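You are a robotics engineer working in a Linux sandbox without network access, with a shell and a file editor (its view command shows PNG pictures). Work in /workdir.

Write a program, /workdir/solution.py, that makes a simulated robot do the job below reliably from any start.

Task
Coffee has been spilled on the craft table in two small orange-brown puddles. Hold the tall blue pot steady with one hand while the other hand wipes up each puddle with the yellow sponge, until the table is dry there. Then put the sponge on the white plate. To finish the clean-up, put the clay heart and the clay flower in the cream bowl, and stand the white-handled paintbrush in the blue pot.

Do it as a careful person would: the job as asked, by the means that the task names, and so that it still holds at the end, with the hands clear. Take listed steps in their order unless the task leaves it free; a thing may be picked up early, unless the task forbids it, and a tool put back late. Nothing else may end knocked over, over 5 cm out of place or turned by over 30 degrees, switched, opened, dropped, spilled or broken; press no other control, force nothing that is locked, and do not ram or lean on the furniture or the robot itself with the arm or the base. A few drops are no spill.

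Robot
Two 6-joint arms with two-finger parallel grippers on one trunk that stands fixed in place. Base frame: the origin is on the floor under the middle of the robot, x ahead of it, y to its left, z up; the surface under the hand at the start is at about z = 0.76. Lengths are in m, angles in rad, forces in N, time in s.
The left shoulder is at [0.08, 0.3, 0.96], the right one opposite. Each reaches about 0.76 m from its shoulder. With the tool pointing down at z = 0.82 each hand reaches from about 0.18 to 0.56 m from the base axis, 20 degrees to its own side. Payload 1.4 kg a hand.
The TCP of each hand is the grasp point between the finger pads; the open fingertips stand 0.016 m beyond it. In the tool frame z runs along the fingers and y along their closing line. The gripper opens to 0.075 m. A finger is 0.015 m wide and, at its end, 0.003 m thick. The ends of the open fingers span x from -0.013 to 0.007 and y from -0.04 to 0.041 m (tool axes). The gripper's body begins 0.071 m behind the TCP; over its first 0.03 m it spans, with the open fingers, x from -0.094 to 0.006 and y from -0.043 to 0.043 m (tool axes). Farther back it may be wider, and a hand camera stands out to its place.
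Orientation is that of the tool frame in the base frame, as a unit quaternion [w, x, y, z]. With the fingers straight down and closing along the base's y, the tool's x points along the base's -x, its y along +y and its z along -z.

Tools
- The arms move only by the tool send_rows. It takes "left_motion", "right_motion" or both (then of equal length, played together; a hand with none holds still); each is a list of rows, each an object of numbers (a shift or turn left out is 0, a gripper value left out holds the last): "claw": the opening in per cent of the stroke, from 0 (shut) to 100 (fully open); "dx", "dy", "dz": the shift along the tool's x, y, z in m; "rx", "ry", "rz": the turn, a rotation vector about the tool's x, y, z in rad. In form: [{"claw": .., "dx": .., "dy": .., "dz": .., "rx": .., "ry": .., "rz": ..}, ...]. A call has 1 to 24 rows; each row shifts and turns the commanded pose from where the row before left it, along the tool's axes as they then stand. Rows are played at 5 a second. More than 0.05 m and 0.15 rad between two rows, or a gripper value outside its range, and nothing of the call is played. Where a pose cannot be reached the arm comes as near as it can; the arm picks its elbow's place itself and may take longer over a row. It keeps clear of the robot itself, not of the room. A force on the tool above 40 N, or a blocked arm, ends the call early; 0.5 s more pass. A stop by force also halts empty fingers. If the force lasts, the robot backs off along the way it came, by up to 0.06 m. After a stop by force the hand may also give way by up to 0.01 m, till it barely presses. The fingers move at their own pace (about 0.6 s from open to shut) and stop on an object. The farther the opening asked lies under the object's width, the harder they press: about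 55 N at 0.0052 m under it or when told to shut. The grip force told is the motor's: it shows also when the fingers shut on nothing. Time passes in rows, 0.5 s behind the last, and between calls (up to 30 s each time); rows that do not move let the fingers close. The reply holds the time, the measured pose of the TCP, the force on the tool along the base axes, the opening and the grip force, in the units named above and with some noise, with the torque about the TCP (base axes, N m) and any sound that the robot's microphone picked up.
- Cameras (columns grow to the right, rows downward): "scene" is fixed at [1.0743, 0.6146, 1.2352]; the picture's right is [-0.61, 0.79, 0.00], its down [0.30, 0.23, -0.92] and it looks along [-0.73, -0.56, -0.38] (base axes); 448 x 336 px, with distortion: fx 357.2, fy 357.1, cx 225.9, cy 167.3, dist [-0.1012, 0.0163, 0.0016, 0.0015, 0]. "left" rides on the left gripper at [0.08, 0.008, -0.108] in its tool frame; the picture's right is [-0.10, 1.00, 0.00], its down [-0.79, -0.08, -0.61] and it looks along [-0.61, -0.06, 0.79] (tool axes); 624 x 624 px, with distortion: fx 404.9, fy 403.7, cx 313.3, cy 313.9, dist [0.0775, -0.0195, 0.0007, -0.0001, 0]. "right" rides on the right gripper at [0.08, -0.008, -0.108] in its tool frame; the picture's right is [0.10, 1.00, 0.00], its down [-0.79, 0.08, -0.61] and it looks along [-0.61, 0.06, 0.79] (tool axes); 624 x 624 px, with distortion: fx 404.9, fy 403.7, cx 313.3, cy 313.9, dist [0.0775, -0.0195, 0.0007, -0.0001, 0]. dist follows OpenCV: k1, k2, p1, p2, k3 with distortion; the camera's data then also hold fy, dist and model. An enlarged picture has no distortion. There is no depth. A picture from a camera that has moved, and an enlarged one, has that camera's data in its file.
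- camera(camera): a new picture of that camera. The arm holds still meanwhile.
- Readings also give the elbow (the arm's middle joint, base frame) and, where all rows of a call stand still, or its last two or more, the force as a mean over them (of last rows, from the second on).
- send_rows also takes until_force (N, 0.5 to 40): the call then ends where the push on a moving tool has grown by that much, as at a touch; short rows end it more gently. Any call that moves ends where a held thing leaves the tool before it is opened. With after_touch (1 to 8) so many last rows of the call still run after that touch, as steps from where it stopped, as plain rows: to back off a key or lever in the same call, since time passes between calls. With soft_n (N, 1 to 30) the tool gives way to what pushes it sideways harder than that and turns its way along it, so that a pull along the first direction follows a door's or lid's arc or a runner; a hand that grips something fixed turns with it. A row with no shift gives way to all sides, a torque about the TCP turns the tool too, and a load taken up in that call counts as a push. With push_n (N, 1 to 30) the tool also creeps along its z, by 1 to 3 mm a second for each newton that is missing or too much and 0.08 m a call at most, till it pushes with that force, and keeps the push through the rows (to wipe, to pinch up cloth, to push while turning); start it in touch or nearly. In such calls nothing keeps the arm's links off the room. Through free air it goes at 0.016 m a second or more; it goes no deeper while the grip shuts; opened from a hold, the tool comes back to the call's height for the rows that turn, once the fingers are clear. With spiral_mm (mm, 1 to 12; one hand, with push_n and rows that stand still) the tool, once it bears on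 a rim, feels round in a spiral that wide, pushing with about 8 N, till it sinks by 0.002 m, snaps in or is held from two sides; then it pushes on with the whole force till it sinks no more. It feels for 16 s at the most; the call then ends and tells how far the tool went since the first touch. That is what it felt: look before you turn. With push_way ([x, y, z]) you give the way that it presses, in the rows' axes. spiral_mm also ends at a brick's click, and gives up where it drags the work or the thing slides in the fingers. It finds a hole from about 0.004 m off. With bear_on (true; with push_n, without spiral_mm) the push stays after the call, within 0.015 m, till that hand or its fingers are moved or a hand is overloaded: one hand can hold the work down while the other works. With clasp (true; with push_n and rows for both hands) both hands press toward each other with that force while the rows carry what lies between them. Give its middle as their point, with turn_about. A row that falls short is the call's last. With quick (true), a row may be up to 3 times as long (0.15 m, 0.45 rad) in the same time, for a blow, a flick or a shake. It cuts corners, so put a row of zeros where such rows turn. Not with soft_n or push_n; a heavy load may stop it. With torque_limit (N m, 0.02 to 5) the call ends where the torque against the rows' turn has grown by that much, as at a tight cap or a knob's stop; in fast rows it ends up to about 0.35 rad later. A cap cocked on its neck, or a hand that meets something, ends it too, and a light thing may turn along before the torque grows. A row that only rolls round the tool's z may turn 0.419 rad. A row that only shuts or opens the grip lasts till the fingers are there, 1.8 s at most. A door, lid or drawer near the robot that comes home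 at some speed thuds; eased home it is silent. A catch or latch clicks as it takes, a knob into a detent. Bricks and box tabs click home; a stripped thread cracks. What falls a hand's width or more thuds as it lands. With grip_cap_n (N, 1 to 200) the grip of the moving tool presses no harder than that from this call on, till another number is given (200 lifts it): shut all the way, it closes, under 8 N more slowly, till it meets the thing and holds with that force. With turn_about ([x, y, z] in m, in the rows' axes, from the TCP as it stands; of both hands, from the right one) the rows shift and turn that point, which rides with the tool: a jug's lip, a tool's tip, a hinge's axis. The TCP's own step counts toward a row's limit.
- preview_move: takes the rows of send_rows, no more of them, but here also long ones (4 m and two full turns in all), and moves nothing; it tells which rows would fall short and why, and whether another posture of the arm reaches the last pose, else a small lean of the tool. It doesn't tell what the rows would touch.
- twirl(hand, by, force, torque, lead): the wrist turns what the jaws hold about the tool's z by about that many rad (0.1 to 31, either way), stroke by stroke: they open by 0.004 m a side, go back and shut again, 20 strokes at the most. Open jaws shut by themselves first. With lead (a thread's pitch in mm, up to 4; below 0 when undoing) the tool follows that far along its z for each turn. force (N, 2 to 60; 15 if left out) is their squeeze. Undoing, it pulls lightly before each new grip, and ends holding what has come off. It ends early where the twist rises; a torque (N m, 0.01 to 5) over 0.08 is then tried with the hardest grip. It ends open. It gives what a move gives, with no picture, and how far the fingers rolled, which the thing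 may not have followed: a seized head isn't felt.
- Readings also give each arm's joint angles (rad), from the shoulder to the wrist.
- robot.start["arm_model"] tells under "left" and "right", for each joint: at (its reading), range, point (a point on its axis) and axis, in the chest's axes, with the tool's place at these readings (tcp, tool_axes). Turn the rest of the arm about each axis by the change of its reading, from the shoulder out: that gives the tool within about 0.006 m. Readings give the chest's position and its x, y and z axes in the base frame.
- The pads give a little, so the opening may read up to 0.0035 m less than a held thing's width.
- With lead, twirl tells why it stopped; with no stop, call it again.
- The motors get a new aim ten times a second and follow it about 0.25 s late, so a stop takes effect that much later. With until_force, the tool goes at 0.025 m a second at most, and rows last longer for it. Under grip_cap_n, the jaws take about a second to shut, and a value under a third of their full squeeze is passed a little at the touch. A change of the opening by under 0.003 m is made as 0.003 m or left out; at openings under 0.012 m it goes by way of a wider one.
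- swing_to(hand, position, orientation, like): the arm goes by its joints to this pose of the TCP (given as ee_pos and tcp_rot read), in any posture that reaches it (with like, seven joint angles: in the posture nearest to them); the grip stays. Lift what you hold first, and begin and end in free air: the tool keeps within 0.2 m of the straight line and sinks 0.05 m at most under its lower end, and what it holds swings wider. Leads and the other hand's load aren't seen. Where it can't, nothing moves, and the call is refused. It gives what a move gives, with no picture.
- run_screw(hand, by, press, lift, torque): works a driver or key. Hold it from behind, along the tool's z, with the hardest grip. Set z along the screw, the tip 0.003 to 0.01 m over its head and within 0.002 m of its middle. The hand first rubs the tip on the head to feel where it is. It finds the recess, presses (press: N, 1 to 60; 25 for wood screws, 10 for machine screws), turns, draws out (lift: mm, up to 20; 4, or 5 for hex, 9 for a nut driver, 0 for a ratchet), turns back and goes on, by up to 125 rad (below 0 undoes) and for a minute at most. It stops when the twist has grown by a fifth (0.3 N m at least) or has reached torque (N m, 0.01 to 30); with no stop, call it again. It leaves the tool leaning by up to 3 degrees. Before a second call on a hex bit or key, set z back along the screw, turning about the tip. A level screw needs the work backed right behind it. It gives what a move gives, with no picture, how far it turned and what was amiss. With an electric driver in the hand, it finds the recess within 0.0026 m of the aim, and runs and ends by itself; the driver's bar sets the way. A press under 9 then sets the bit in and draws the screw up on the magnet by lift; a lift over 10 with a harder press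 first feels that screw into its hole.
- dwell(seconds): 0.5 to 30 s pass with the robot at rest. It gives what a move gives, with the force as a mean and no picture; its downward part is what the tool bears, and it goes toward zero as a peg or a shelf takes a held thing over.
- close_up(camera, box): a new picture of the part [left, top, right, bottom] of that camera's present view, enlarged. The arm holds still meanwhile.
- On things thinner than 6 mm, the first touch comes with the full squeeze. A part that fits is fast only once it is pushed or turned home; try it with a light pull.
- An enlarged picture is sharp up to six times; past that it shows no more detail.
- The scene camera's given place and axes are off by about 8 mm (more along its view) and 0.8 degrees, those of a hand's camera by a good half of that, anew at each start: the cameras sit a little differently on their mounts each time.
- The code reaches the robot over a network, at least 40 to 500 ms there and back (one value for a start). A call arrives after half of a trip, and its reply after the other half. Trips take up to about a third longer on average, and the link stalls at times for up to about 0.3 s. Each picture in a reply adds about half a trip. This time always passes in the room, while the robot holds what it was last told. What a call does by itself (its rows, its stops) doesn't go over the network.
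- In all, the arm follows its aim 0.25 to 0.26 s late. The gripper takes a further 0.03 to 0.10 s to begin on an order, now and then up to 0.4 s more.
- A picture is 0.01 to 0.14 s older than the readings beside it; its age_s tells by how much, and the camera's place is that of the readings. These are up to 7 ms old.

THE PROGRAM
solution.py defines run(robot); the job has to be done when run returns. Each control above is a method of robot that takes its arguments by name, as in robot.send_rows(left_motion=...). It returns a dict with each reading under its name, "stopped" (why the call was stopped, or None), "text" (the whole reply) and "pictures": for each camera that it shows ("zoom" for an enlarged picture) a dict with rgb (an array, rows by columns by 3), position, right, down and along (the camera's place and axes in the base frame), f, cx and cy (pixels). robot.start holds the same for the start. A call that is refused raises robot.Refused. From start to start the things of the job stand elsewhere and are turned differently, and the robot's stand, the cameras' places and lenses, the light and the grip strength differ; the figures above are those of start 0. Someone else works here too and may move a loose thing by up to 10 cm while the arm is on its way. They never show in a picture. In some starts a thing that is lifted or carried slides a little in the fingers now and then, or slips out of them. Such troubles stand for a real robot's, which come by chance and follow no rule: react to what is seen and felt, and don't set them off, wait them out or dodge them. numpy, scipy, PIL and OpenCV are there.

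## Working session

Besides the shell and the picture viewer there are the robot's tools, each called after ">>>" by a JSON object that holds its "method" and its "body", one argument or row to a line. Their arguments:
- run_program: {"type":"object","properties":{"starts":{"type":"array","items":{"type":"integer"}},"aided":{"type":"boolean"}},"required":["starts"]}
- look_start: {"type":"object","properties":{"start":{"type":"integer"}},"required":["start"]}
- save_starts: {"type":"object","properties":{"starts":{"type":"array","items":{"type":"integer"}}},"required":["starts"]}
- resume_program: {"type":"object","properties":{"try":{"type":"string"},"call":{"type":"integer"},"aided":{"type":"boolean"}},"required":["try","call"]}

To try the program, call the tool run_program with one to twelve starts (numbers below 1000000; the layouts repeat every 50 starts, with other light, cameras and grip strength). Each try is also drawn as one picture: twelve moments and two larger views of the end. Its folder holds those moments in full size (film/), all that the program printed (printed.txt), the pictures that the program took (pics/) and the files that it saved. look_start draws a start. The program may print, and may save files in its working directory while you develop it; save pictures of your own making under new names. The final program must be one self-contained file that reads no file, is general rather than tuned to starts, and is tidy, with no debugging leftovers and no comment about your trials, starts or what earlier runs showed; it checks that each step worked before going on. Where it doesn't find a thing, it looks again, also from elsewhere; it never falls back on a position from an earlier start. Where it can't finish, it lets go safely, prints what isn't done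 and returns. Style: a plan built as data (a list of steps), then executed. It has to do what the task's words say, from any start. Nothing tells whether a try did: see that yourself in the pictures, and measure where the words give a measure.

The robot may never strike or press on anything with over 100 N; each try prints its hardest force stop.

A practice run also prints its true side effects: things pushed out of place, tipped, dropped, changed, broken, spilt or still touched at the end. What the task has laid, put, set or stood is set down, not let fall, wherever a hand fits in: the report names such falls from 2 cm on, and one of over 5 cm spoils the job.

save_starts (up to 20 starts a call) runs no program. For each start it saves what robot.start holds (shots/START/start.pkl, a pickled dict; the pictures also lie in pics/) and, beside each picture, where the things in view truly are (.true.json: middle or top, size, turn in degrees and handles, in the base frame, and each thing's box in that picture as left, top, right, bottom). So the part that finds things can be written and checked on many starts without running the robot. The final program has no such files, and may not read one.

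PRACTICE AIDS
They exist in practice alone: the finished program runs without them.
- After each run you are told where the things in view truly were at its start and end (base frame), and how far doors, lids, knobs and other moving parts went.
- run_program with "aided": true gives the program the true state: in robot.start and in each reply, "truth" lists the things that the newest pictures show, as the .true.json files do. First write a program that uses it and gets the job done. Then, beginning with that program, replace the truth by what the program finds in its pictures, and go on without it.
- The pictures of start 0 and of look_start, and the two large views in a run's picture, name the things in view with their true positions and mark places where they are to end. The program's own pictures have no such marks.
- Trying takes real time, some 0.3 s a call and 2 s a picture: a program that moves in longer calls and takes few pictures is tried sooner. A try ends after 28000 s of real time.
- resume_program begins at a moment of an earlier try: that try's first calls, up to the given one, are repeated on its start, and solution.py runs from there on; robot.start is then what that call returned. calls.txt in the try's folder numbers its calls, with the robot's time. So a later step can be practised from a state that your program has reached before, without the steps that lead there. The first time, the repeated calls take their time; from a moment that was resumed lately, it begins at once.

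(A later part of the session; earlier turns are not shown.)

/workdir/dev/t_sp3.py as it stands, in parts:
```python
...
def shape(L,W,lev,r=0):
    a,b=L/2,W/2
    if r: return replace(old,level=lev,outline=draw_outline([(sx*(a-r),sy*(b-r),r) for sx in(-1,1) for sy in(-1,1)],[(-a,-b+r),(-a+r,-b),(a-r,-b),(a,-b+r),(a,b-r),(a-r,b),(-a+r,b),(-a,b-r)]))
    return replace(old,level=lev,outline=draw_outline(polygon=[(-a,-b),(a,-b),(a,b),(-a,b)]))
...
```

View /workdir/runs/044_start40/film.png

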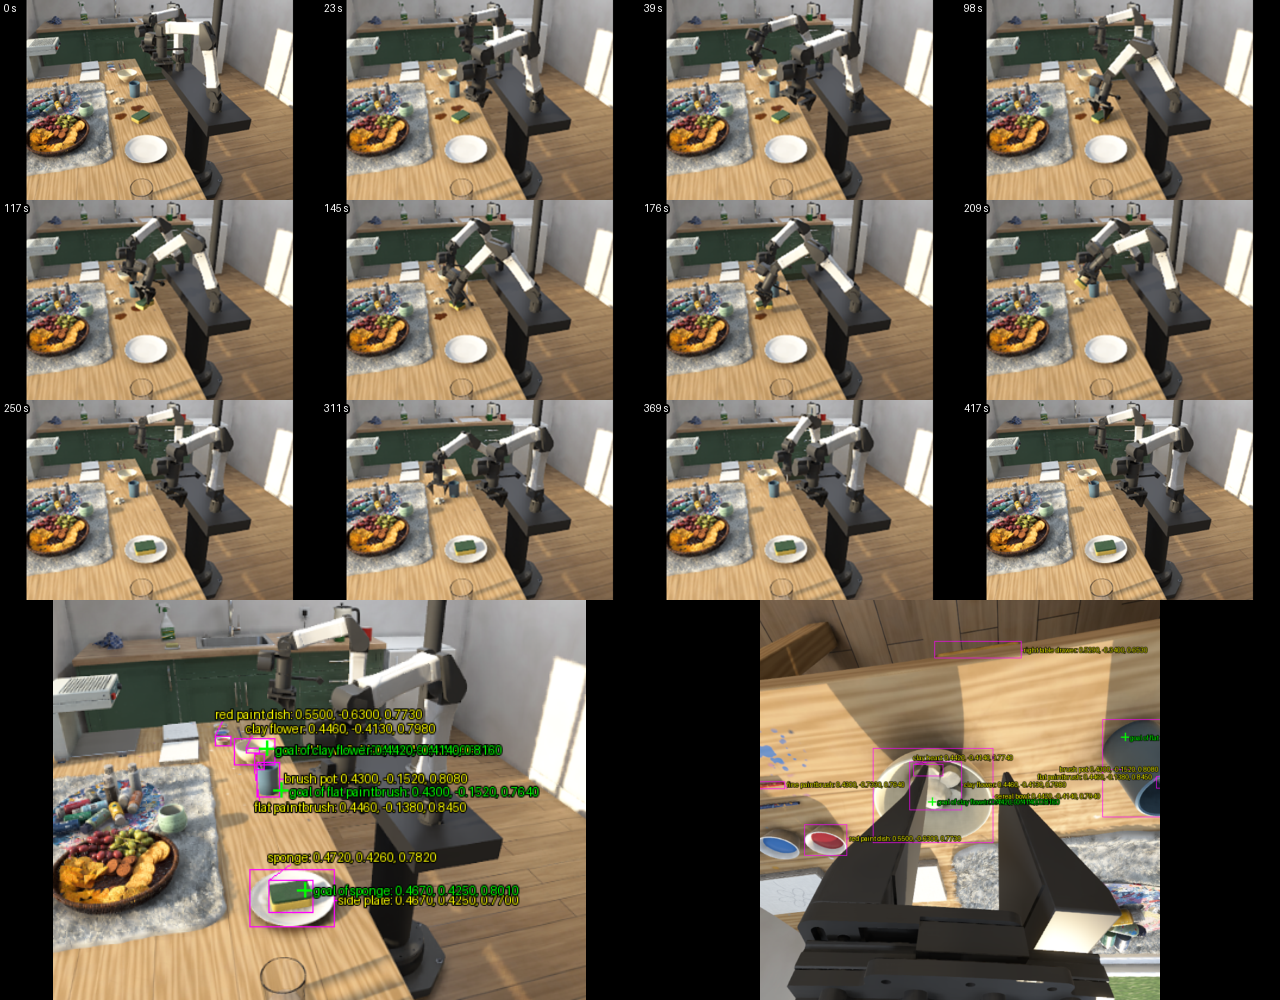

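```bash
cd /workdir && ls runs/044_start40 runs/044_start40/film runs/044_start40/pics && cat runs/044_start40/pics/$(ls runs/044_start40/pics | grep json | sed -n 5p) && cut -c1-150 runs/044_start40/calls.txt | sed -n 1,110p; cat parts/p2_view.py
```

```text
runs/044_start40:
calls.txt
film
film.png
pics
printed.txt
solution.py

runs/044_start40/film:
00_0s.png
01_23s.png
02_39s.png
03_98s.png
04_117s.png
05_145s.png
06_176s.png
07_209s.png
08_250s.png
09_311s.png
10_369s.png
11_417s.png

runs/044_start40/pics:
000_left.json
000_left.png
000_right.json
000_right.png
000_scene.json
000_scene.png
002_left.json
002_left.png
006_left.json
006_left.png
008_left.json
008_left.png
011_left.json
011_left.png
013_left.json
013_left.png
017_left.json
017_left.png
019_right.json
019_right.png
024_right.json
024_right.png
026_right.json
026_right.png
029_right.json
029_right.png
031_right.json
031_right.png
035_right.json
035_right.png
042_left.json
042_left.png
045_left.json
045_left.png
055_right.json
055_right.png
059_right.json
059_right.png
081_left.json
081_left.png
098_left.json
098_left.png
100_left.json
100_left.png
110_left.json
110_left.png
112_left.json
112_left.png
114_left.json
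114_left.png
125_left.json
125_left.png
131_right.json
131_right.png
134_right.json
134_right.png
145_right.json
145_right.png
147_right.json
147_right.png
149_right.json
149_right.png
160_right.json
160_right.png
165_right.json
165_right.png
169_right.json
169_right.png
177_right.json
177_right.png
179_right.json
179_right.png
181_right.json
181_right.png
192_right.json
192_right.png
197_right.json
197_right.png
200_right.json
200_right.png
212_left.json
212_left.png
214_left.json
214_left.png
217_left.json
217_left.png
225_left.json
225_left.png
{"position": [0.3986, 0.4287, 1.1028], "right": [0.886, 0.3015, 0.3522], "down": [0.0189, -0.7826, 0.6223], "along": [0.4632, -0.5447, -0.6991], "f": 404.9, "cx": 313.3, "cy": 313.9, "fy": 403.7, "dist": [0.0775, -0.0195, 0.0007, -0.0001, 0], "model": "radial", "age_s": 0.033}1 3.6 s send_rows
2 3.7 s camera
3 7.4 s send_rows
4 8.8 s send_rows
5 8.8 s camera
6 11.9 s send_rows
7 12.0 s camera
8 14.9 s send_rows
9 15.0 s camera
10 19.1 s send_rows
11 19.1 s camera
12 23.0 s send_rows
13 25.0 s send_rows
14 25.1 s camera
15 27.9 s send_rows
16 28.0 s camera
17 31.7 s send_rows
18 33.1 s send_rows
19 33.2 s camera
20 36.2 s send_rows
21 36.3 s camera
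22 39.2 s send_rows
23 39.3 s camera
24 43.4 s send_rows
25 43.5 s camera
26 47.3 s send_rows
27 48.7 s send_rows
28 48.8 s camera
29 81.7 s send_rows
30 84.5 s send_rows
31 91.0 s send_rows
32 92.4 s send_rows
33 92.5 s camera
34 94.8 s send_rows
35 95.6 s send_rows
36 95.7 s camera
37 97.6 s send_rows
38 100.4 s send_rows
39 103.2 s send_rows
40 104.3 s dwell
41 111.2 s send_rows
42 115.2 s send_rows
43 115.3 s camera
44 117.2 s send_rows
45 118.0 s send_rows
46 118.1 s camera
47 119.7 s send_rows
48 120.5 s send_rows
49 123.4 s send_rows
50 124.5 s dwell
51 125.6 s dwell
52 126.7 s dwell
53 127.8 s dwell
54 133.3 s send_rows
55 134.3 s send_rows
56 139.7 s send_rows
57 145.1 s send_rows
58 150.5 s send_rows
59 155.9 s send_rows
60 159.9 s send_rows
61 161.5 s send_rows
62 166.9 s send_rows
63 167.0 s camera
64 168.2 s dwell
65 169.3 s dwell
66 174.9 s send_rows
67 176.1 s send_rows
68 181.5 s send_rows
69 186.9 s send_rows
70 192.3 s send_rows
71 197.7 s send_rows
72 200.7 s send_rows
73 202.3 s send_rows
74 208.0 s send_rows
75 209.4 s send_rows
76 209.5 s camera
77 211.7 s send_rows
78 211.8 s camera
79 213.1 s dwell
80 214.2 s dwell
81 215.3 s send_rows
82 217.9 s send_rows
83 219.0 s dwell
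84 223.0 s send_rows
85 228.5 s send_rows
86 230.3 s send_rows
87 230.4 s camera
88 231.6 s send_rows
89 231.7 s camera
90 232.7 s send_rows
91 232.8 s camera
92 234.4 s send_rows
93 235.2 s send_rows
94 236.2 s send_rows
95 237.2 s send_rows
96 238.4 s send_rows
97 239.4 s send_rows
98 240.8 s send_rows
99 241.6 s send_rows
100 245.4 s send_rows
101 245.5 s camera
102 250.3 s send_rows
103 256.6 s send_rows
104 257.6 s send_rows
105 259.0 s send_rows
106 259.1 s camera
107 261.4 s send_rows
108 262.2 s send_rows
109 262.3 s camera
110 264.1 s send_rows
# ------------------------------------------------------------------------ pictures

def blur(image, sigma):
    return cv2.GaussianBlur(np.asarray(image, np.float32), (0, 0), sigma)


def grow(mask, pixels):
    """The mask widened by so many pixels, or narrowed if the number is negative."""
    kernel = cv2.getStructuringElement(cv2.MORPH_ELLIPSE, (2 * abs(pixels) + 1,) * 2)
    return (cv2.dilate if pixels > 0 else cv2.erode)(mask.astype(np.uint8), kernel) > 0


class Grid:
    """A patch of the table seen from above: rows run along x, columns along y."""

    def __init__(self, low, high, step):
        self.low, self.step = np.asarray(low, float), step
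        self.xy = np.stack(np.meshgrid(*(np.arange(a, b, step) for a, b in zip(low, high)),
                                       indexing="ij"), -1)
        self.shape = self.xy.shape[:2]


class View:
    """A picture, the true pose of its camera, and the pixels that the hand leaves free."""

    def __init__(self, picture, hand=None):
        self.rgb, self.hand = np.ascontiguousarray(picture["rgb"]), hand
        self.focal = np.array([picture["f"], picture.get("fy", picture["f"])])
        self.centre = np.array([picture["cx"], picture["cy"]])
        self.dist = np.array(picture.get("dist", np.zeros(5)), float)
        axes = Rotation.from_matrix([picture["right"], picture["down"], picture["along"]]).inv()
        self.pose = make_pose(picture["position"], axes)
        self.free = np.ones(self.rgb.shape[:2], np.uint8)
        if hand:
            self.joints = inverse(hand, self.pose @ np.linalg.inv(ArmModel(hand).mount()))

    def within(self, frame):
        view = copy(self)
        view.pose = np.linalg.inv(frame) @ self.pose
        return view

    def project(self, points):
        """Pixels of base-frame points; those far outside the lens's field go far off the picture."""
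        x, y, z = np.moveaxis((points - self.pose[:3, 3]) @ self.pose[:3, :3], -1, 0)
        x, y = x / np.maximum(z, 1e-3), y / np.maximum(z, 1e-3)
        k1, k2, p1, p2, _ = self.dist
        r = np.minimum(x * x + y * y, 1.5)
        gain = 1 + k1 * r + k2 * r * r + np.clip(2 * (p1 * y + p2 * x), -0.01, 0.01)
        return np.stack([x * gain + p2 * r, y * gain + p1 * r], -1) * self.focal + self.centre

    def rays(self, pixels):
        """Directions in the camera's own axes."""
        lens = np.array([[self.focal[0], 0, self.centre[0]], [0, self.focal[1], self.centre[1]], [0, 0, 1]])
        flat = cv2.undistortPoints(np.array(pixels, float).reshape(-1, 1, 2), lens, self.dist)
        return at_height(flat[:, 0], 1.0)

    def footprint(self, points):
        """Length of a level surface at these points that one pixel covers."""
        way = self.pose[:3, 3] - points
        return (way**2).sum(-1) / np.maximum(way[..., 2], 1e-4) / self.focal[0]

    def from_above(self, image, grid, z):
        """The image laid on the level plane z, and where that is really seen."""
        points = at_height(grid.xy, z)
        pixels = self.project(points).astype(np.float32)
        seen = cv2.remap(self.free, pixels, None, cv2.INTER_NEAREST) > 0
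        steep = self.pose[2, 3] - z > 0.3 * norm(grid.xy - self.pose[:2, 3])
        flat = cv2.remap(image, pixels, None, cv2.INTER_LINEAR, borderMode=cv2.BORDER_REPLICATE)
        return flat, seen & steep & (self.footprint(points) < 0.003)


def meet_level(poses, rays, z):
    """Where rays, given in the axes of their cameras' poses, meet the level plane z."""
    way = (poses[..., :3, :3] @ rays[..., None])[..., 0]
    return poses[..., :2, 3] + way[..., :2] * ((z - poses[..., 2, 3]) / way[..., 2])[..., None]


# --------------------------------------------------------------------- calibration

OPEN_TIPS = np.array([[0.0053, -0.0385, 0.016], [0.0053, 0.0385, 0.016]])


def gripper_mask(views):
    """Pixels that stay dark and grey in all these views of one hand at one opening."""
    images = np.array([blur(view.rgb, 1) for view in views])
    dark = ((images.max(-1) < 125) & (np.ptp(images, axis=-1) < 36)).all(0)
    _, labels = cv2.connectedComponents(grow(grow(dark, -1), 1).astype(np.uint8))
    low = labels[len(labels) * 2 // 3:]
    return np.isin(labels, 1 + np.flatnonzero(np.bincount(low.ravel())[1:] > 2000))


def fingertip_rays(view, mask):
    """Camera rays to the two open fingertips: the highest points of the gripper's mask."""
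    mask = mask.copy()
    tips = []
    for _ in range(2):
        row = mask.any(1).argmax()
        first = mask[row].argmax()
        near = np.flatnonzero(mask[row:row + 2].any(0) & (abs(np.arange(mask.shape[1]) - first) < 12))
        tips.append([near.mean() if len(near) else 0, row - 0.5])
        mask[:, max(first - 110, 0):first + 110] = False
    return view.rays(sorted(tips))


def table_features(view):
    """Marks on the table in a view: their places, descriptors and camera rays."""
    grid = Grid((0.28, -0.75), (0.86, 0.75), 0.001)
    flat, seen = view.from_above(view.rgb, grid, TABLE)

    def smooth(image, sigma):
        return blur(image * seen, sigma) / (blur(seen, sigma) + 1e-4)

    light = np.log(flat[..., 1:].mean(-1) + 10)
    detail = smooth(light, 1.2) - smooth(light, 6)
    detail *= seen / np.sqrt(smooth(detail**2, 10) + 1e-4)
    grey = np.clip(128 + 45 * detail, 0, 255).astype(np.uint8)
    sift = cv2.SIFT_create(2500, contrastThreshold=0.02, edgeThreshold=15)
    spots = sorted({(*k.pt, max(k.size, 4)) for k in sift.detect(grey, grow(seen, -7).astype(np.uint8))})
    if len(spots) < 20:
        return None
    spots, descriptors = sift.compute(grey, [cv2.KeyPoint(*spot, 0) for spot in spots])
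    xy = grid.low + np.array([spot.pt[::-1] for spot in spots]) * grid.step
    return xy, descriptors, (at_height(xy, TABLE) - view.pose[:3, 3]) @ view.pose[:3, :3]


def match_views(views):
    """Marks seen in two views: both views' numbers and both rays."""
    features = [table_features(view) for view in views]
    matches = []
    for i, j in combinations([k for k, found in enumerate(features) if found], 2):
        (xy_a, desc_a, rays_a), (xy_b, desc_b, rays_b) = features[i], features[j]
        near = (norm(xy_a[:, None] - xy_b) < 0.09).astype(np.uint8)
        pairs = np.array([(m[0].queryIdx, m[0].trainIdx)
                          for m in cv2.BFMatcher().knnMatch(desc_a, desc_b, 2, mask=near)
                          if len(m) == 2 and m[0].distance < min(250, 0.72 * m[1].distance)])
        if len(pairs) < 15:
            continue
        _, agree = cv2.findHomography(xy_a[pairs[:, 0]], xy_b[pairs[:, 1]], cv2.RANSAC, 0.003)
        if agree is not None and agree.sum() >= 15:
            pairs = pairs[agree.ravel() > 0]
            matches += [(i, j, rays_a[a], rays_b[b]) for a, b in pairs[::1 + len(pairs) // 120]]
    return [np.array(column) for column in zip(*matches)]


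def fit_arms(views, matches, tips):
    """Arm models under which all views agree on the table, and the typical miss that is left."""
    first, second, rays_a, rays_b = matches
    size = len(ArmModel.SPREAD)
    joints = np.array([view.joints for view in views])
    is_left = np.array([view.hand == "left" for view in views])[:, None, None]

    def models(x):
        return {hand: ArmModel(hand, ArmModel.EXPECTED + ArmModel.SPREAD * x[k * size:(k + 1) * size])
                for k, hand in enumerate(SIDE)}

    def misses(x):
        poses = np.where(is_left, *(model.pose(joints) @ model.mount() for model in models(x).values()))
        apart = meet_level(poses[first], rays_a, TABLE) - meet_level(poses[second], rays_b, TABLE)
        height = (poses[first, 2, 3] + poses[second, 2, 3]) / 2 - TABLE
        return apart * (0.3 / height)[:, None]

    def residuals(x, weight):
        parts = [x, (misses(x) * weight).ravel()]
        for hand, model in models(x).items():
            q = np.mean([view.joints for view in views if view.hand == hand], 0)
            parts.append((model.pose(q) - forward(hand, q))[:3, 3] / 0.005)
            if hand in tips:
                seen = meet_level(model.mount(), tips[hand], OPEN_TIPS[:, 2])
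                parts.append((seen - OPEN_TIPS[:, :2]).ravel() / 0.0004)
        return np.concatenate(parts)

    x = np.zeros(2 * size)
    for scale in (0.1, 0.005, 0.002, 0.0015):
        weight = 1 / np.hypot(1, norm(misses(x)) / scale)[:, None] / 0.006
        x = least_squares(residuals, x, args=(weight,), max_nfev=6).x
    return models(x), np.median(norm(misses(x)))
```

```bash
cd /workdir && grep -n "def wet_points" -A32 solution.py; grep -n "def wipe_puddles" -A14 solution.py; for s in 40 41 42 43 44 45 46 47 48 49; do python - <<EOF
import glob,os
r='runs/044_start$s'
calls=[l.split() for l in open(r+'/calls.txt')]
pics=sorted(os.path.basename(p)[:-4] for p in glob.glob(r+'/pics/*.png') if not os.path.basename(p).startswith('000'))
cams=[c for c in calls if c[3] in('camera','close_up')]
it=iter(pics)
print($s,len(pics),len(cams),' '.join(next(it)[:5] if c[3] in('camera','close_up') else c[3][0] for c in calls)[150:480])
EOF
done
```

```text
1498:def wet_points(job, puddle, faintest):
1499-    """The points in and round a puddle that still look stained, or that could not be seen."""
1500-    grid = Grid(puddle.min(0) - 0.06, puddle.max(0) + 0.06, 0.001)
1501-    away, from_any = (cKDTree(points).query(grid.xy)[0] for points in (puddle, np.vstack(job.puddles)))
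1502-    spread = (away < 0.045) & (away <= from_any)        # a thing that is slid into a puddle spreads it
1503-    unseen, stained = away < 0.003, np.zeros(grid.shape, bool)
1504-    for _ in range(4):
1505-        wanted = grid.xy[grow(unseen, 8)]
1506-        view = look_at(job, at_height(wanted[::1 + len(wanted) // 40], TABLE), job.free_arms())
1507-        stain, seen = stain_map(view, grid, job.besides(), away > 0.008)
1508-        stained |= grow(stain > faintest, -2) & spread
1509-        unseen &= ~seen
1510-        if not unseen.any():
1511-            break
1512-    return grid.xy[stained | unseen]
1513-
1514-
1515-# ------------------------------------------------------------------------ handling
1516-
1517-DESTINATION = {"sponge": "plate", "heart": "bowl", "flower": "bowl", "brush": "pot"}
1518-DOUBTFUL_PUSH = 9.5     # a push that costs more may well leave the thing out of reach
1519-
1520-
1521-def filling(job, dish):
1522-    return sum(SHAPES[name].level for name in job.put_away if DESTINATION[name] == dish.name)
1523-
1524-
1525-def destination(job, name):
1526-    place = locate(job, DESTINATION[name])
1527-    place.contents = ()
1528-    return standing_in(place) if name == "brush" else lying_in(name, place, filling(job, place))
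1529-
1530-
1778:def wipe_puddles(job):
1779-    while job.puddles:
1780-        wet = job.puddles[0]
1781-        for faintest in (0.05, 0.08, 0.12, 0.12):
1782-            recover(job)
1783-            hold_pot(job)
1784-            arm = job.holder("sponge")
1785-            hover, *lap = way_to(job, arm, wiping(wet, job.besides()))
1786-            a, b, c, d = shift(z=-0.012) @ lap[::2]
1787-            job.move(arm, hover)
1788-            arm.way_out = [hover]
1789-            arm.follow(a, b, c, d, a, c, b, d, c, b, a, d, a, step=0.008)
1790-            arm.withdraw()
1791-            wet = wet_points(job, job.puddles[0], faintest)
1792-            if not len(wet):
40 41 41 059_r s s s d d d d s s s s s s s s s 081_l d d s s s s s s s s s s 098_l s 100_l d d s s d s s s 110_l s 112_l s 114_l s s s s s s s s s 125_l s s s s 131_r s s 134_r s s s s s s s s 145_r s 147_r s 149_r s s s s s s s s s 160_r s s s s 165_r s s 169_r s s s s s s 177_r s 179_r s 181_r s s s s s s s s s s 192_r s s s 197_r s s 
41 40 40 s 061_r s s s s s d d d d s s s s s s s s s 085_l d d s s s s s s s s 099_l d d s s d s s 108_l s 110_l s 112_l s s s s s s s s s 123_l s s s 128_r s s 131_r s s s s s s 139_r s 142_r s 144_r s s s s s s s s s s 156_r s s s s 162_r s s 165_r s s s s s s s s 175_r s 177_r s 179_r s s s s s s s s 189_r s s s s 194_r s s 197_r s s 
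42 48 48 s 059_r d s s 064_r s 067_r s s 070_r s s s d d d d s s s s s s s s 091_l s 093_l d d s s s s s s s s s 108_l s 111_l d d s s d s s s 121_l s 123_l s 125_l s s s s s s s s s s s 138_l s s s s 144_r s s s 148_r s s s d s 155_r s s s s s 162_r s s 165_r s s s s s s 173_r s 175_r s 177_r s s s s s s s s s 188_r s s s s s 194_r s s 
43 41 41 s 061_r s s s d d d d s s s s s s s s 082_l s 084_l d d s s s s s s s s s 099_l d d s s d s s s 110_l s 112_l s 114_l s s s s s s s s s s 126_l s s s 131_r s s 134_r s s s s s 141_r s 143_r s 145_r s s s s s s s s s s s 159_r s s s 163_r s s 167_r s s s s s s 174_r s 176_r s 179_r s s s s s s s s s s s 191_r s s s 196_r s s 199_
44 43 43 s 060_r s s s s d d d d s s s s s s s s 082_l d d s s s s s s s s s s 099_l s 101_l d d s s d s s s 112_l s 114_l s 116_l s s s s s s s s 126_l s s s s s 133_r s s 136_r s s s s s s 144_r s 146_r s 148_r s s s s s s s s s s s 161_r s s s s s 169_r s s s s s s s s 179_r s s s s 185_r s s 188_r s s s s 193_r s 195_r s 197_r s s s 
45 40 40 060_r s s d d d d s s s s s s s s s 081_l d d s s s s s s s s s 096_l d d s s d s s s 107_l s 109_l s 111_l s s s s s s s s s s s 124_l s s s s 130_r s s 133_r s s s s s s s s 144_r s 146_r s 148_r s s s s s s s s s 159_r s s s s 165_r s s 168_r s s s s s s s s 178_r s 180_r s 182_r s s s s s s s s s s s 195_r s s s s 201_r s s 
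46 50 50 058_r s s s d d d d s s s s s s s s s 080_l d d s s s s s s s s 095_l s 097_l d d s s d s s s 108_l s 110_l s 112_l s s s s s s s s s 123_l s s s s 129_r s s s 133_r s s s s s s s 142_r s 144_r s 146_r s s s s s s s s s s s 159_r s s s 164_r s s 167_r s s s s s s s s s s s s s s 183_r s s s s s 190_r s s 193_r s s s s s s 201_r 
47 47 47 9_r s s s s d d d d s s s s s s s s 081_l s 083_l d d s s s s s s s s 098_l s 100_l d d s s d s s s 110_l s 112_l s 114_l s s s s s s s s s s s 128_l s s s s 134_r s s 137_r s s 140_r s s s s 146_r s s 149_r s s s s s s 157_r s 160_r s 162_r s s s s s s s s s 173_r s s s s 179_r s s s s s s s s s 190_r s s s s s 197_r s s 200_r 
48 46 46 s 061_r s s s d d d d s s s s s s s s 082_l d d s s s s s s s 095_l d d s s d s s s 105_l s 107_l s 110_l s s s s s s s s s s 122_l s s 126_r s s 129_r s s s s s s s s s s s s 143_r s s s s s 150_r s s 153_r s s s s s s 161_r s 163_r s 166_r s s s s s s s s s s 177_r s s s s s 184_r s s 188_r s s s s s 194_r s 196_r s 198_r s s 
49 43 43 s 060_r s s s s s d d d d s s s s s s s s s 084_l d d s s s s s s s s s 099_l d d s s d s s s 110_l s 112_l s 114_l s s s s s s s s s 125_l s s s s 131_r s s 134_r s s s s s 141_r s 143_r s 145_r s s s s s s s s s s 157_r s s s 162_r s s 165_r s s s s s s s s s s s s 179_r s s s s 185_r s s 188_r s s s s s s s s 198_r s 200_r s 
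```

```bash
cd /workdir && cat > dev/final_dry.py <<'EOF'
import sys,glob,os,json,re
import numpy as np, cv2
def sheet(r):
    calls=[l.split() for l in open(r+'/calls.txt')]
    pics=sorted(os.path.basename(p)[:-4] for p in glob.glob(r+'/pics/*.png') if not os.path.basename(p).startswith('000'))
    it=iter(pics); seq=[next(it) if c[3] in('camera','close_up') else c[3][0] for c in calls]
    s=''.join(x if len(x)==1 else 'P' for x in seq)
    a=s.index('dddd')+4; b=s.index('ddssd',a) if 'ddssd' in s[a:] else s.rindex('dd')
    groups=[[]]
    for k in range(a,b):
        if s[k]=='P': groups[-1].append(seq[k])
        elif s[k]=='d' and groups[-1]: groups.append([])
    wet=[g[-1] for g in groups if g][-2:]
    film=sorted(glob.glob(r+'/film/*.png'))
    tiles=[]
    for f in (film[0],film[-1]):
        im=cv2.imread(f); h,w=im.shape[:2]
        tiles.append(cv2.resize(im[int(h*.30):int(h*.30)+int(w*.42),int(w*.2):int(w*.62)],(400,400),interpolation=cv2.INTER_CUBIC))
    for n in wet:
        im=cv2.imread(f'{r}/pics/{n}.png'); t=im[:400].copy(); cv2.putText(t,n,(5,395),0,.6,(0,255,0),2); tiles.append(t)
    while len(tiles)<4: tiles.append(np.zeros((400,624,3),np.uint8))
    cv2.putText(tiles[0],r[5:],(5,20),0,.6,(0,255,0),2)
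    return np.hstack(tiles)
cv2.imwrite(sys.argv[1],np.vstack([sheet('runs/'+r) for r in sys.argv[2:]]))
EOF
python dev/final_dry.py /tmp/d1.png 044_start40 044_start41 044_start42 044_start43
python dev/final_dry.py /tmp/d2.png 044_start44 044_start45 044_start46
python dev/final_dry.py /tmp/d3.png 044_start47 044_start48 044_start49
```

```text
(no output)
```

View /tmp/d1.png

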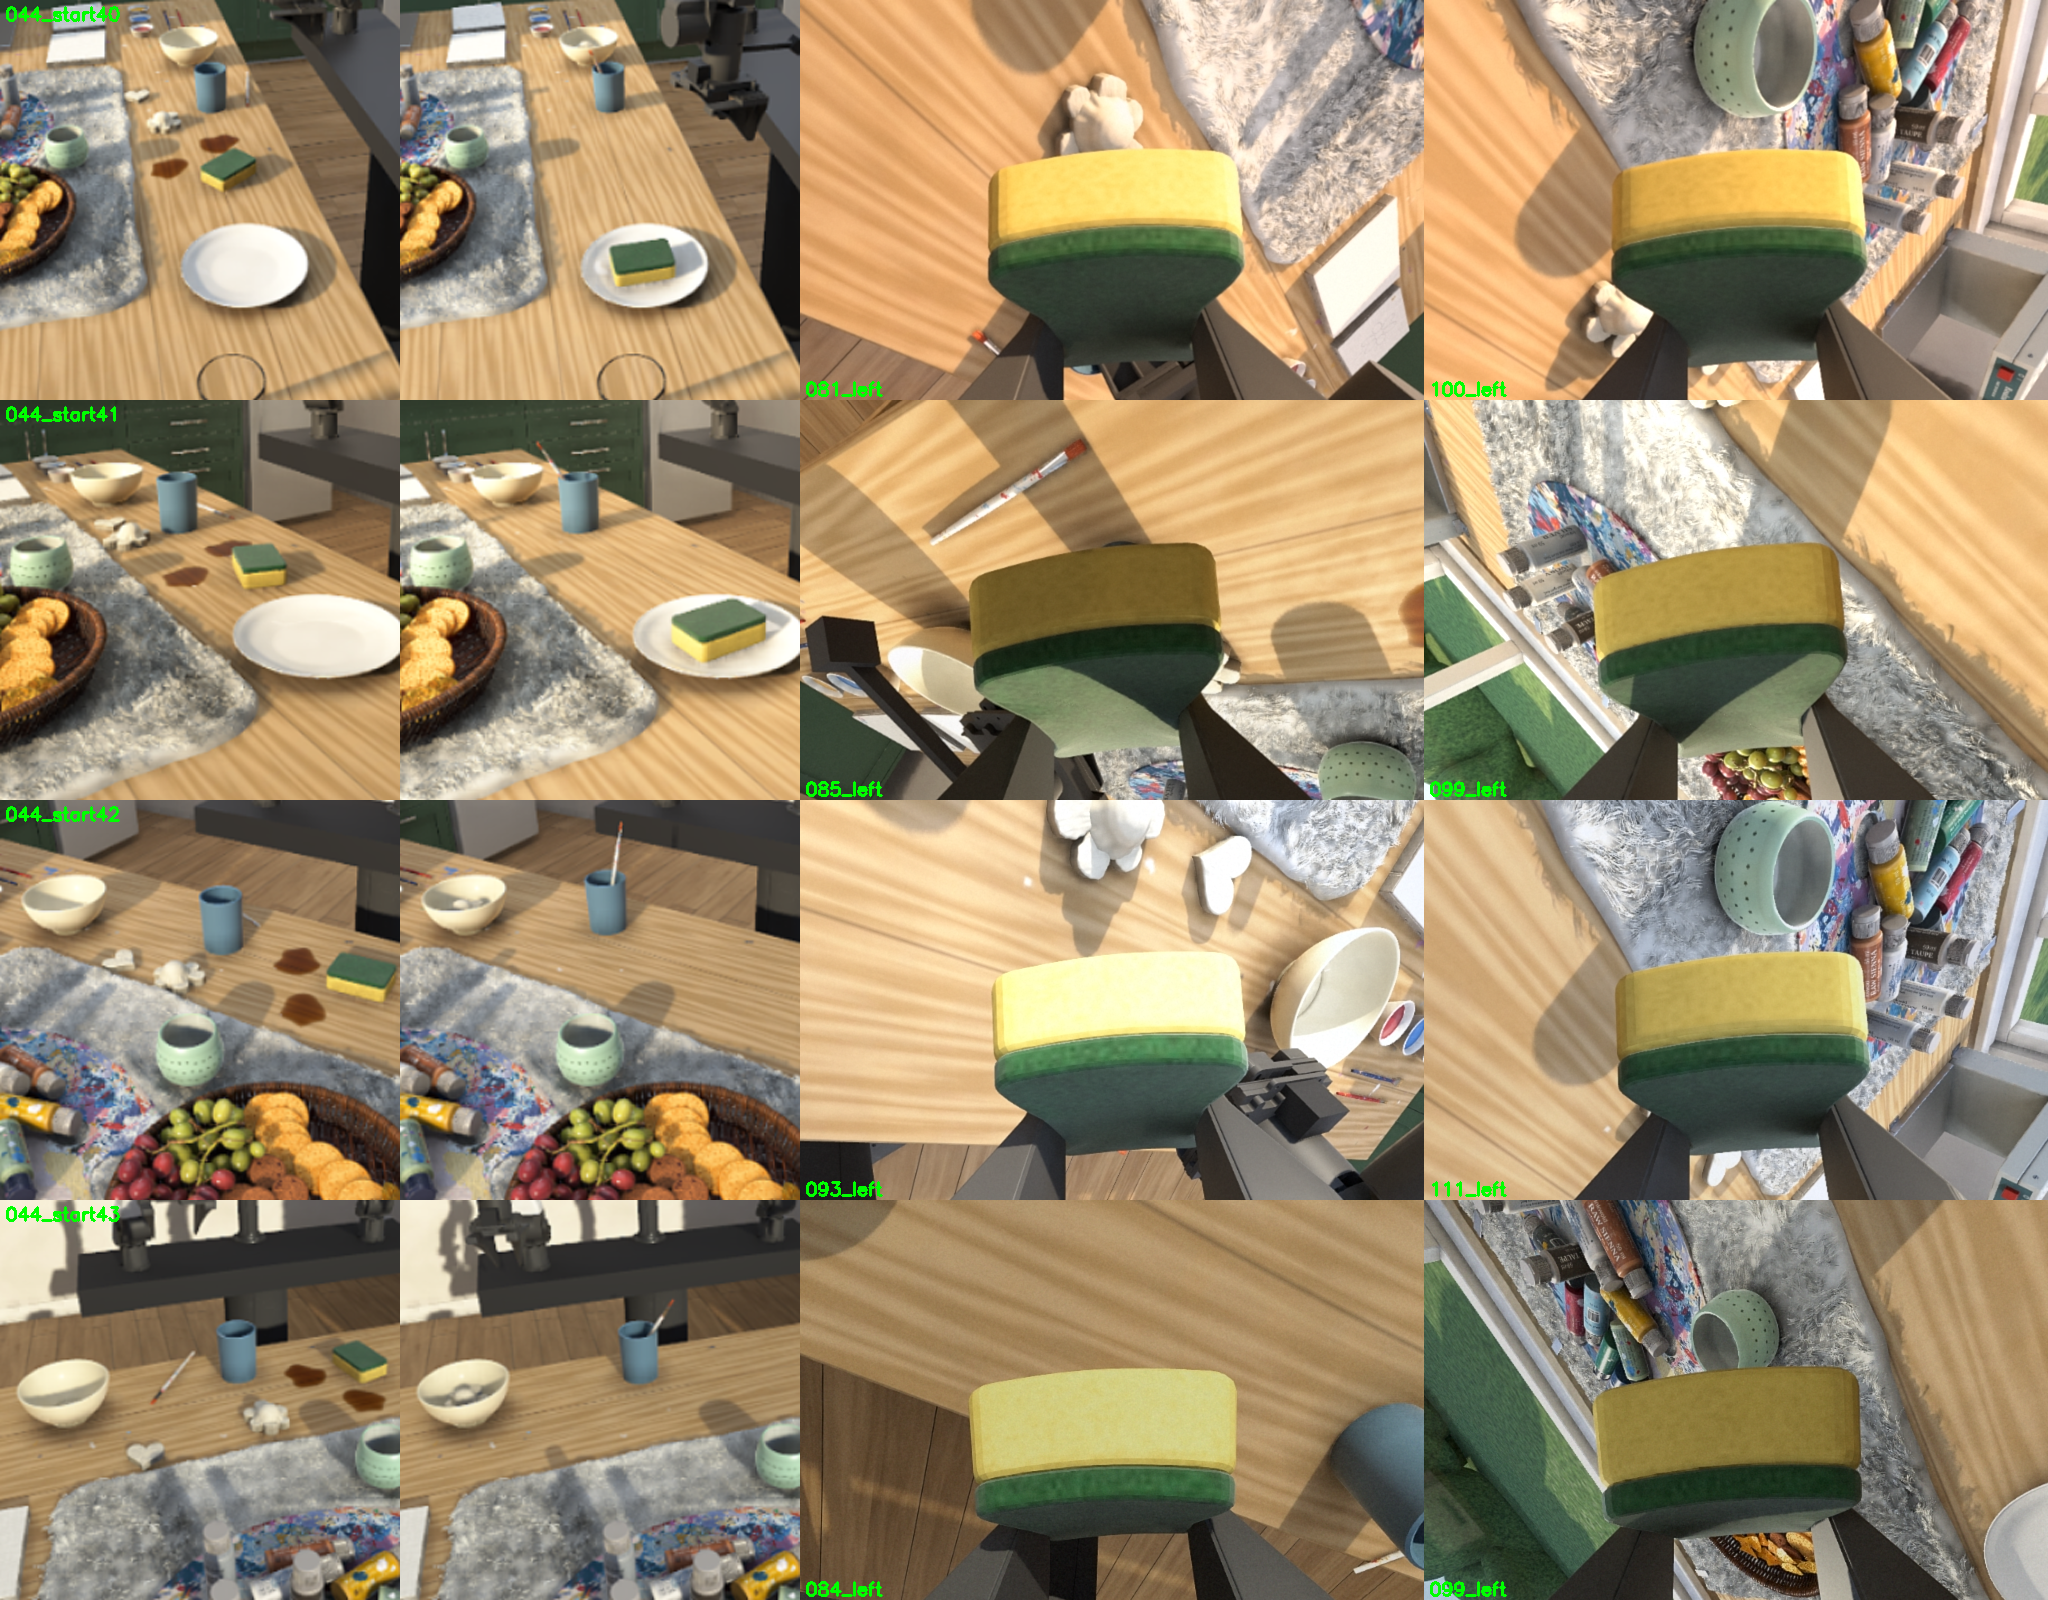

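View /tmp/d2.png

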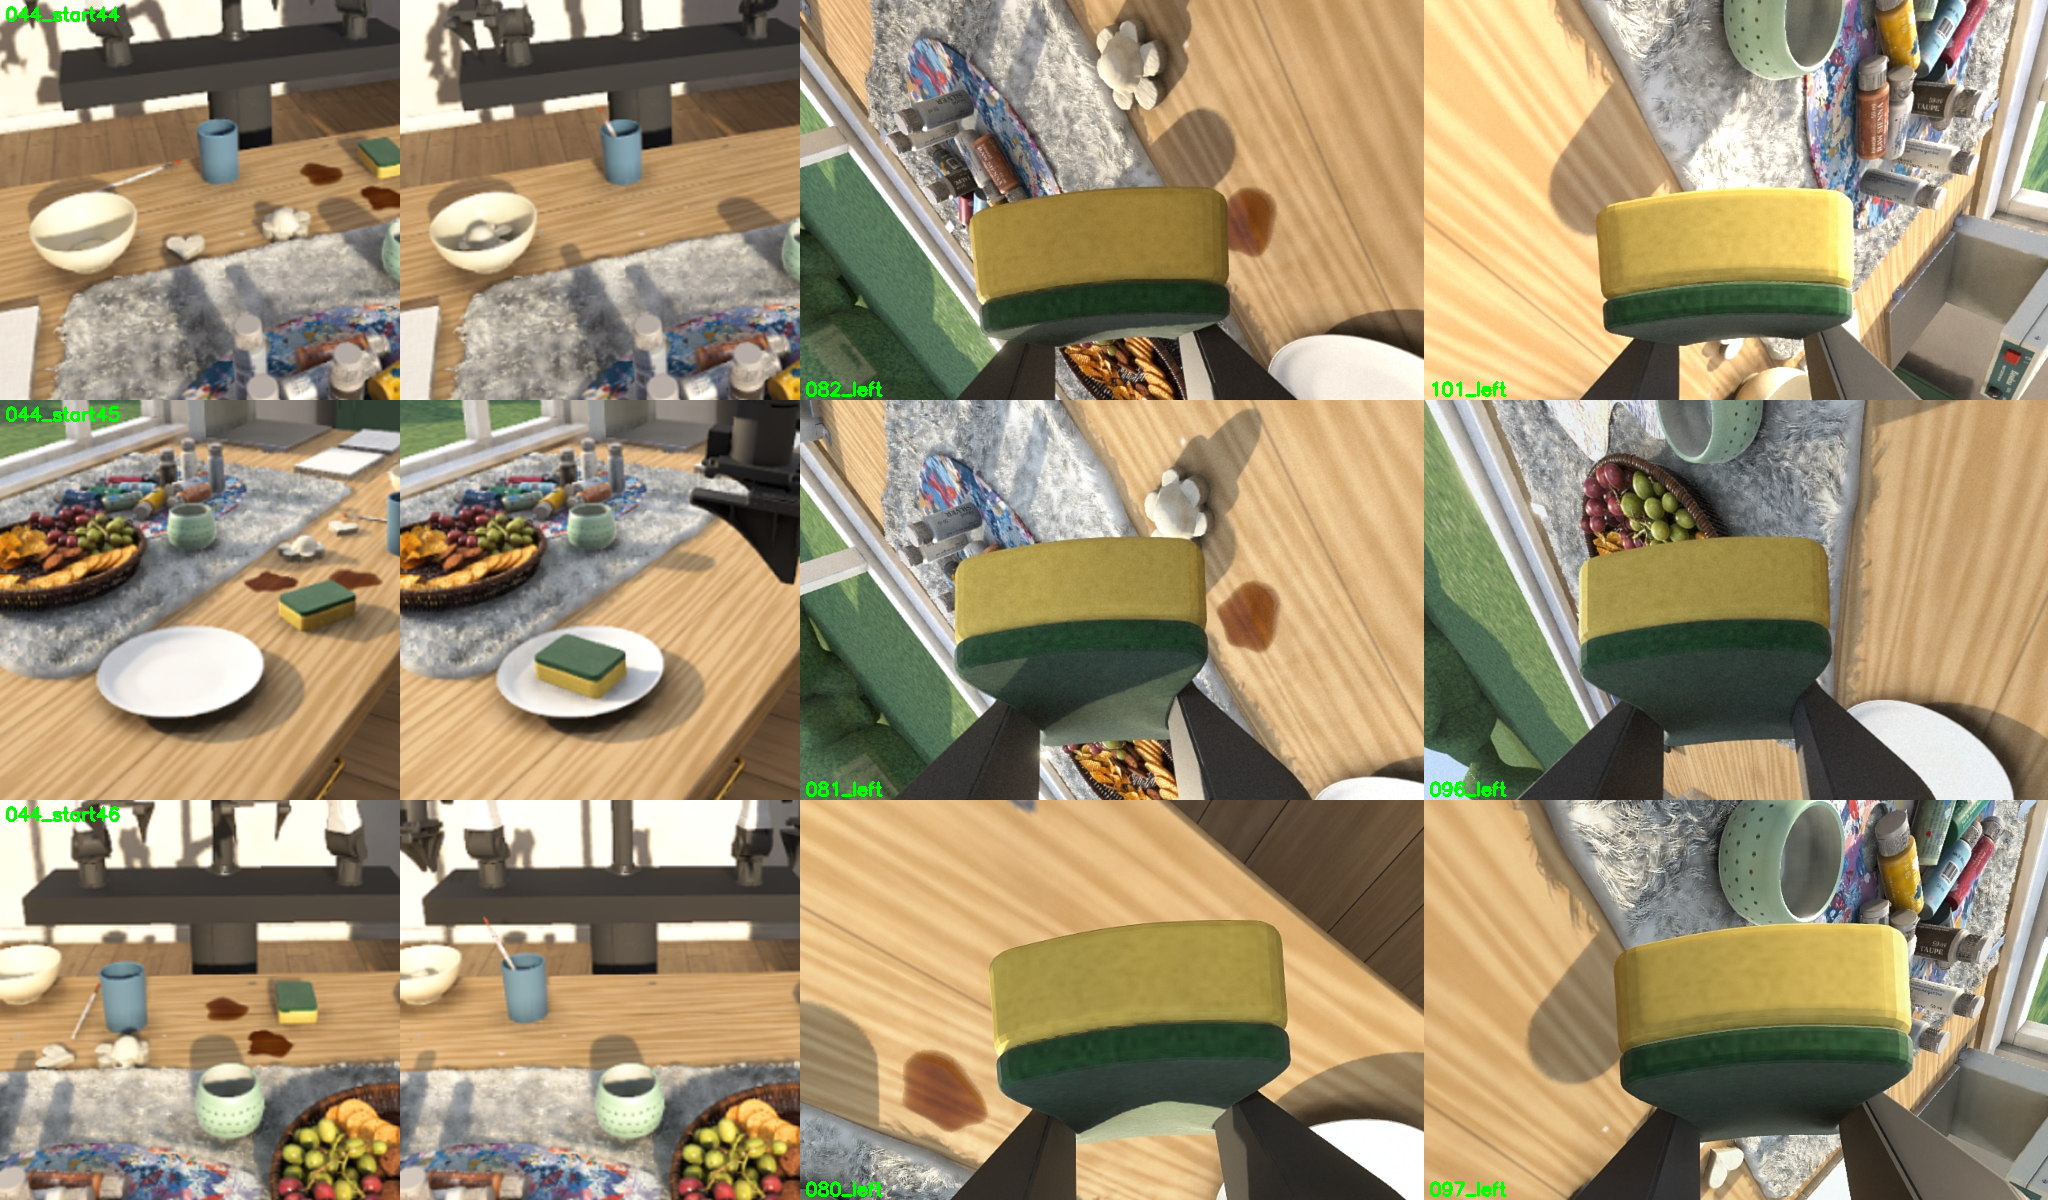

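View /tmp/d3.png

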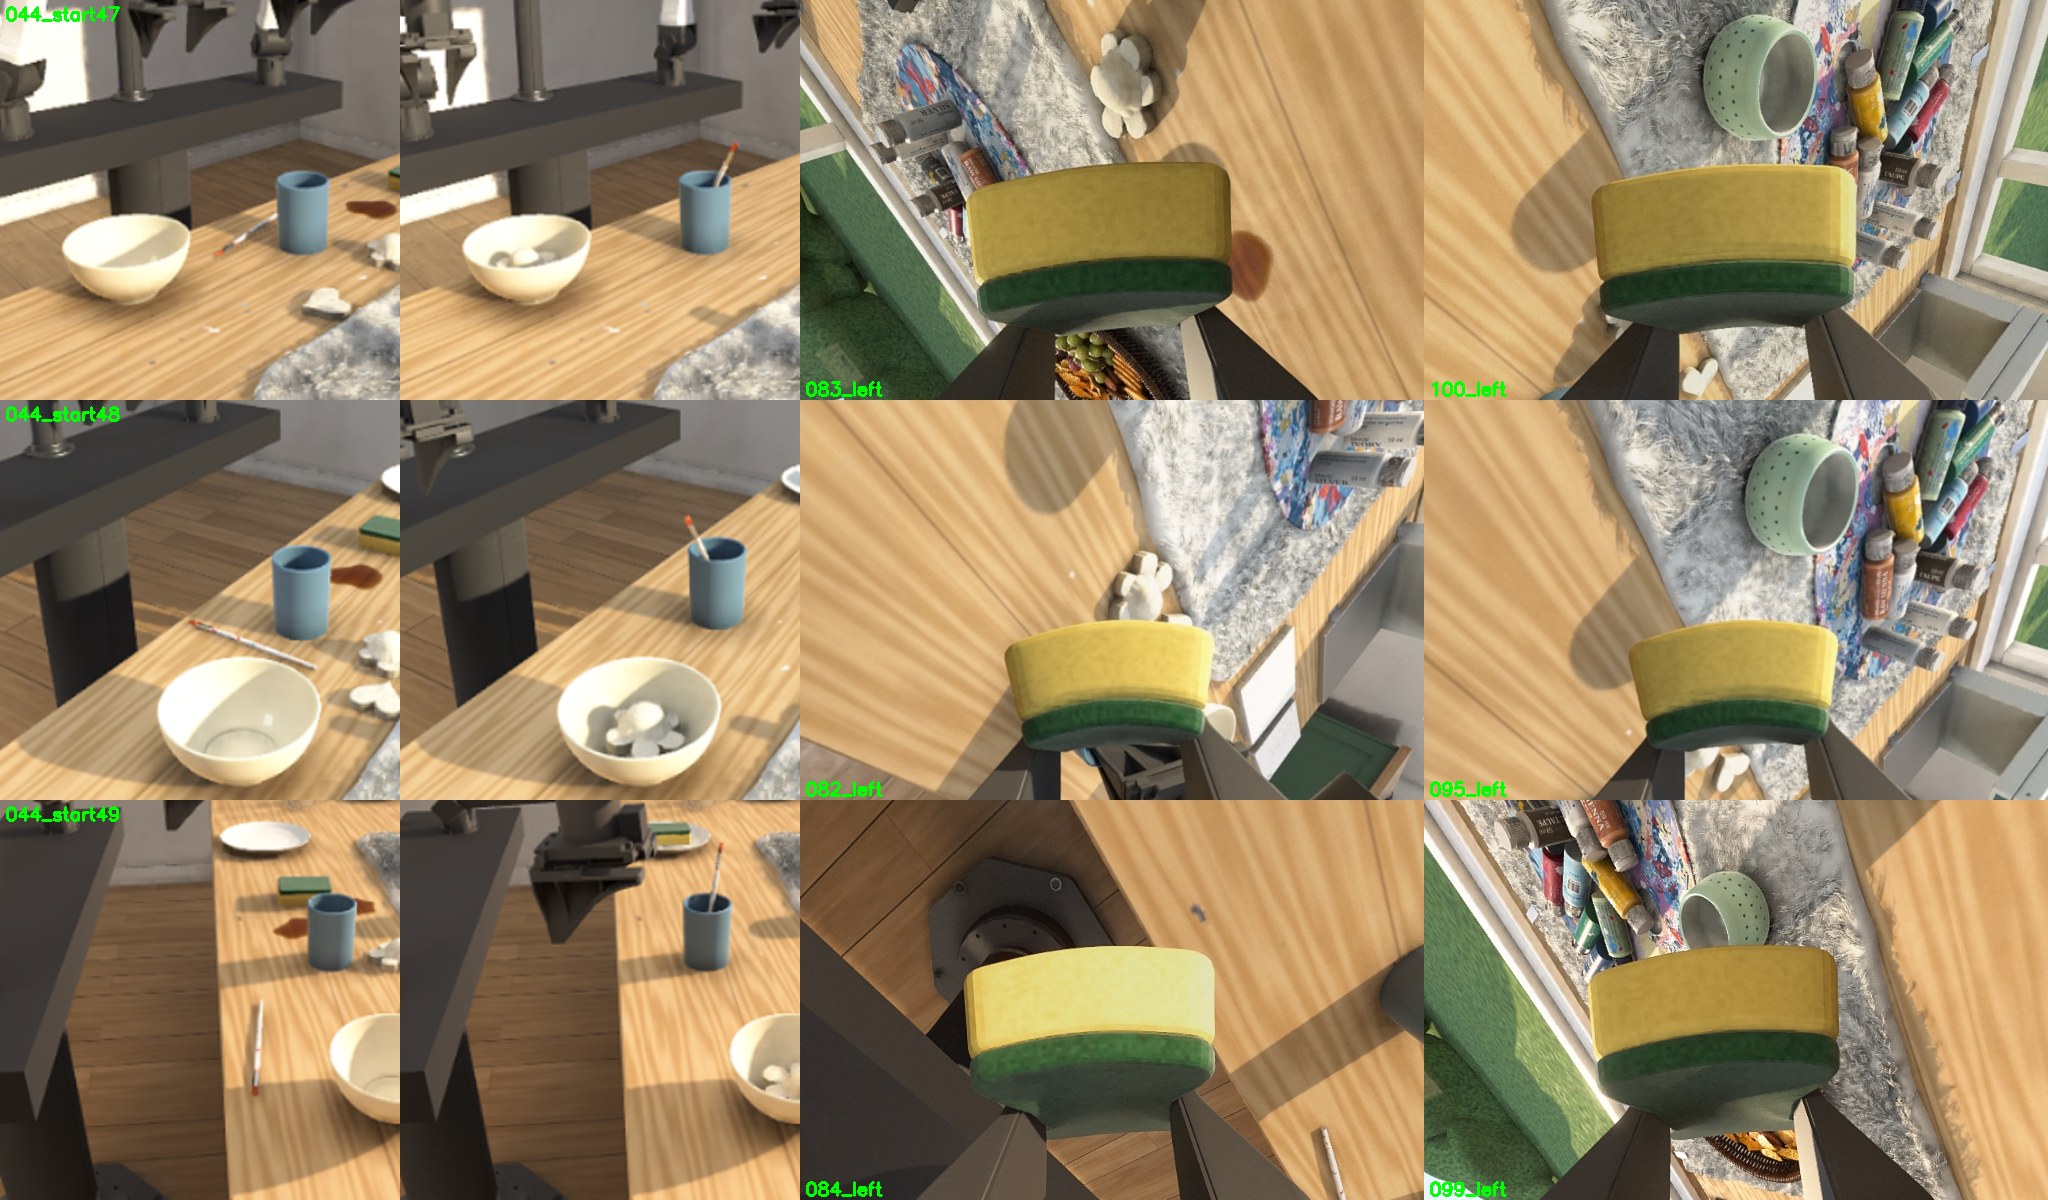

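```bash
cd /workdir && python - <<'EOF'
import cv2,numpy as np,glob,os
def tile(s,n,W=330):
    p=glob.glob(f'runs/044_start{s}/pics/{n:03d}_*.png')[0]
    t=cv2.resize(cv2.imread(p),(W,W),interpolation=cv2.INTER_AREA); cv2.putText(t,f'{s}:{os.path.basename(p)[:-4]}',(5,W-8),0,.6,(0,255,0),2); return t
for s in (42,46,47): print(s,[os.path.basename(p)[:5] for p in sorted(glob.glob(f'runs/044_start{s}/pics/*.png'))][14:])
rows=[[(41,156),(42,188),(44,161),(47,173),(47,134),(47,137)],
      [(42,59),(42,64),(42,67),(42,148),(42,155),(42,162)],
      [(46,129),(46,164),(46,167),(46,183),(47,140),(47,146)]]
last=[int(os.path.basename(p)[:3]) for p in sorted(glob.glob('runs/044_start46/pics/*right.png'))][-6:]
rows.append([(46,n) for n in last])
cv2.imwrite('/tmp/e1.png',np.vstack([np.hstack([tile(*a) for a in r]) for r in rows]))
tiles=[]
for s in range(40,50):
    r=f'runs/044_start{s}'
    calls=[l.split() for l in open(r+'/calls.txt')]
    q=''.join(c[3][0] for c in calls); a=q.index('dddd')+4; b=q.index('ddssd',a)
    t0,t1=float(calls[a][1]),float(calls[b][1])
    fs=[f for f in sorted(glob.glob(r+'/film/*.png')) if t0<=int(f.split('_')[-1][:-5])<=t1]
    f=fs[len(fs)//2 if len(fs)>2 else 0]
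    t=cv2.resize(cv2.imread(f),(512,384)); cv2.putText(t,f'{s} {os.path.basename(f)}',(5,20),0,.6,(0,255,0),2); tiles.append(t)
tiles+= [np.zeros_like(tiles[0])]*2
cv2.imwrite('/tmp/e2.png',np.vstack([np.hstack(tiles[i:i+4]) for i in (0,4,8)]))
EOF
```

```text
42 ['034_r', '041_l', '044_l', '055_r', '059_r', '064_r', '067_r', '070_r', '091_l', '093_l', '108_l', '111_l', '121_l', '123_l', '125_l', '138_l', '144_r', '148_r', '155_r', '162_r', '165_r', '173_r', '175_r', '177_r', '188_r', '194_r', '199_r', '207_r', '209_r', '211_r', '221_r', '227_r', '230_r', '242_l', '244_l', '246_l', '257_r']
46 ['034_r', '040_l', '043_l', '054_r', '058_r', '080_l', '095_l', '097_l', '108_l', '110_l', '112_l', '123_l', '129_r', '133_r', '142_r', '144_r', '146_r', '159_r', '164_r', '167_r', '183_r', '190_r', '193_r', '201_r', '203_r', '205_r', '219_r', '223_r', '227_r', '230_r', '233_r', '237_r', '258_r', '265_l', '268_l', '276_r', '278_r', '280_r', '288_r']
47 ['036_r', '042_l', '044_l', '055_r', '059_r', '081_l', '083_l', '098_l', '100_l', '110_l', '112_l', '114_l', '128_l', '134_r', '137_r', '140_r', '146_r', '149_r', '157_r', '160_r', '162_r', '173_r', '179_r', '190_r', '197_r', '200_r', '207_r', '209_r', '211_r', '223_r', '229_r', '232_r', '245_l', '247_l', '249_l', '259_r']
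```

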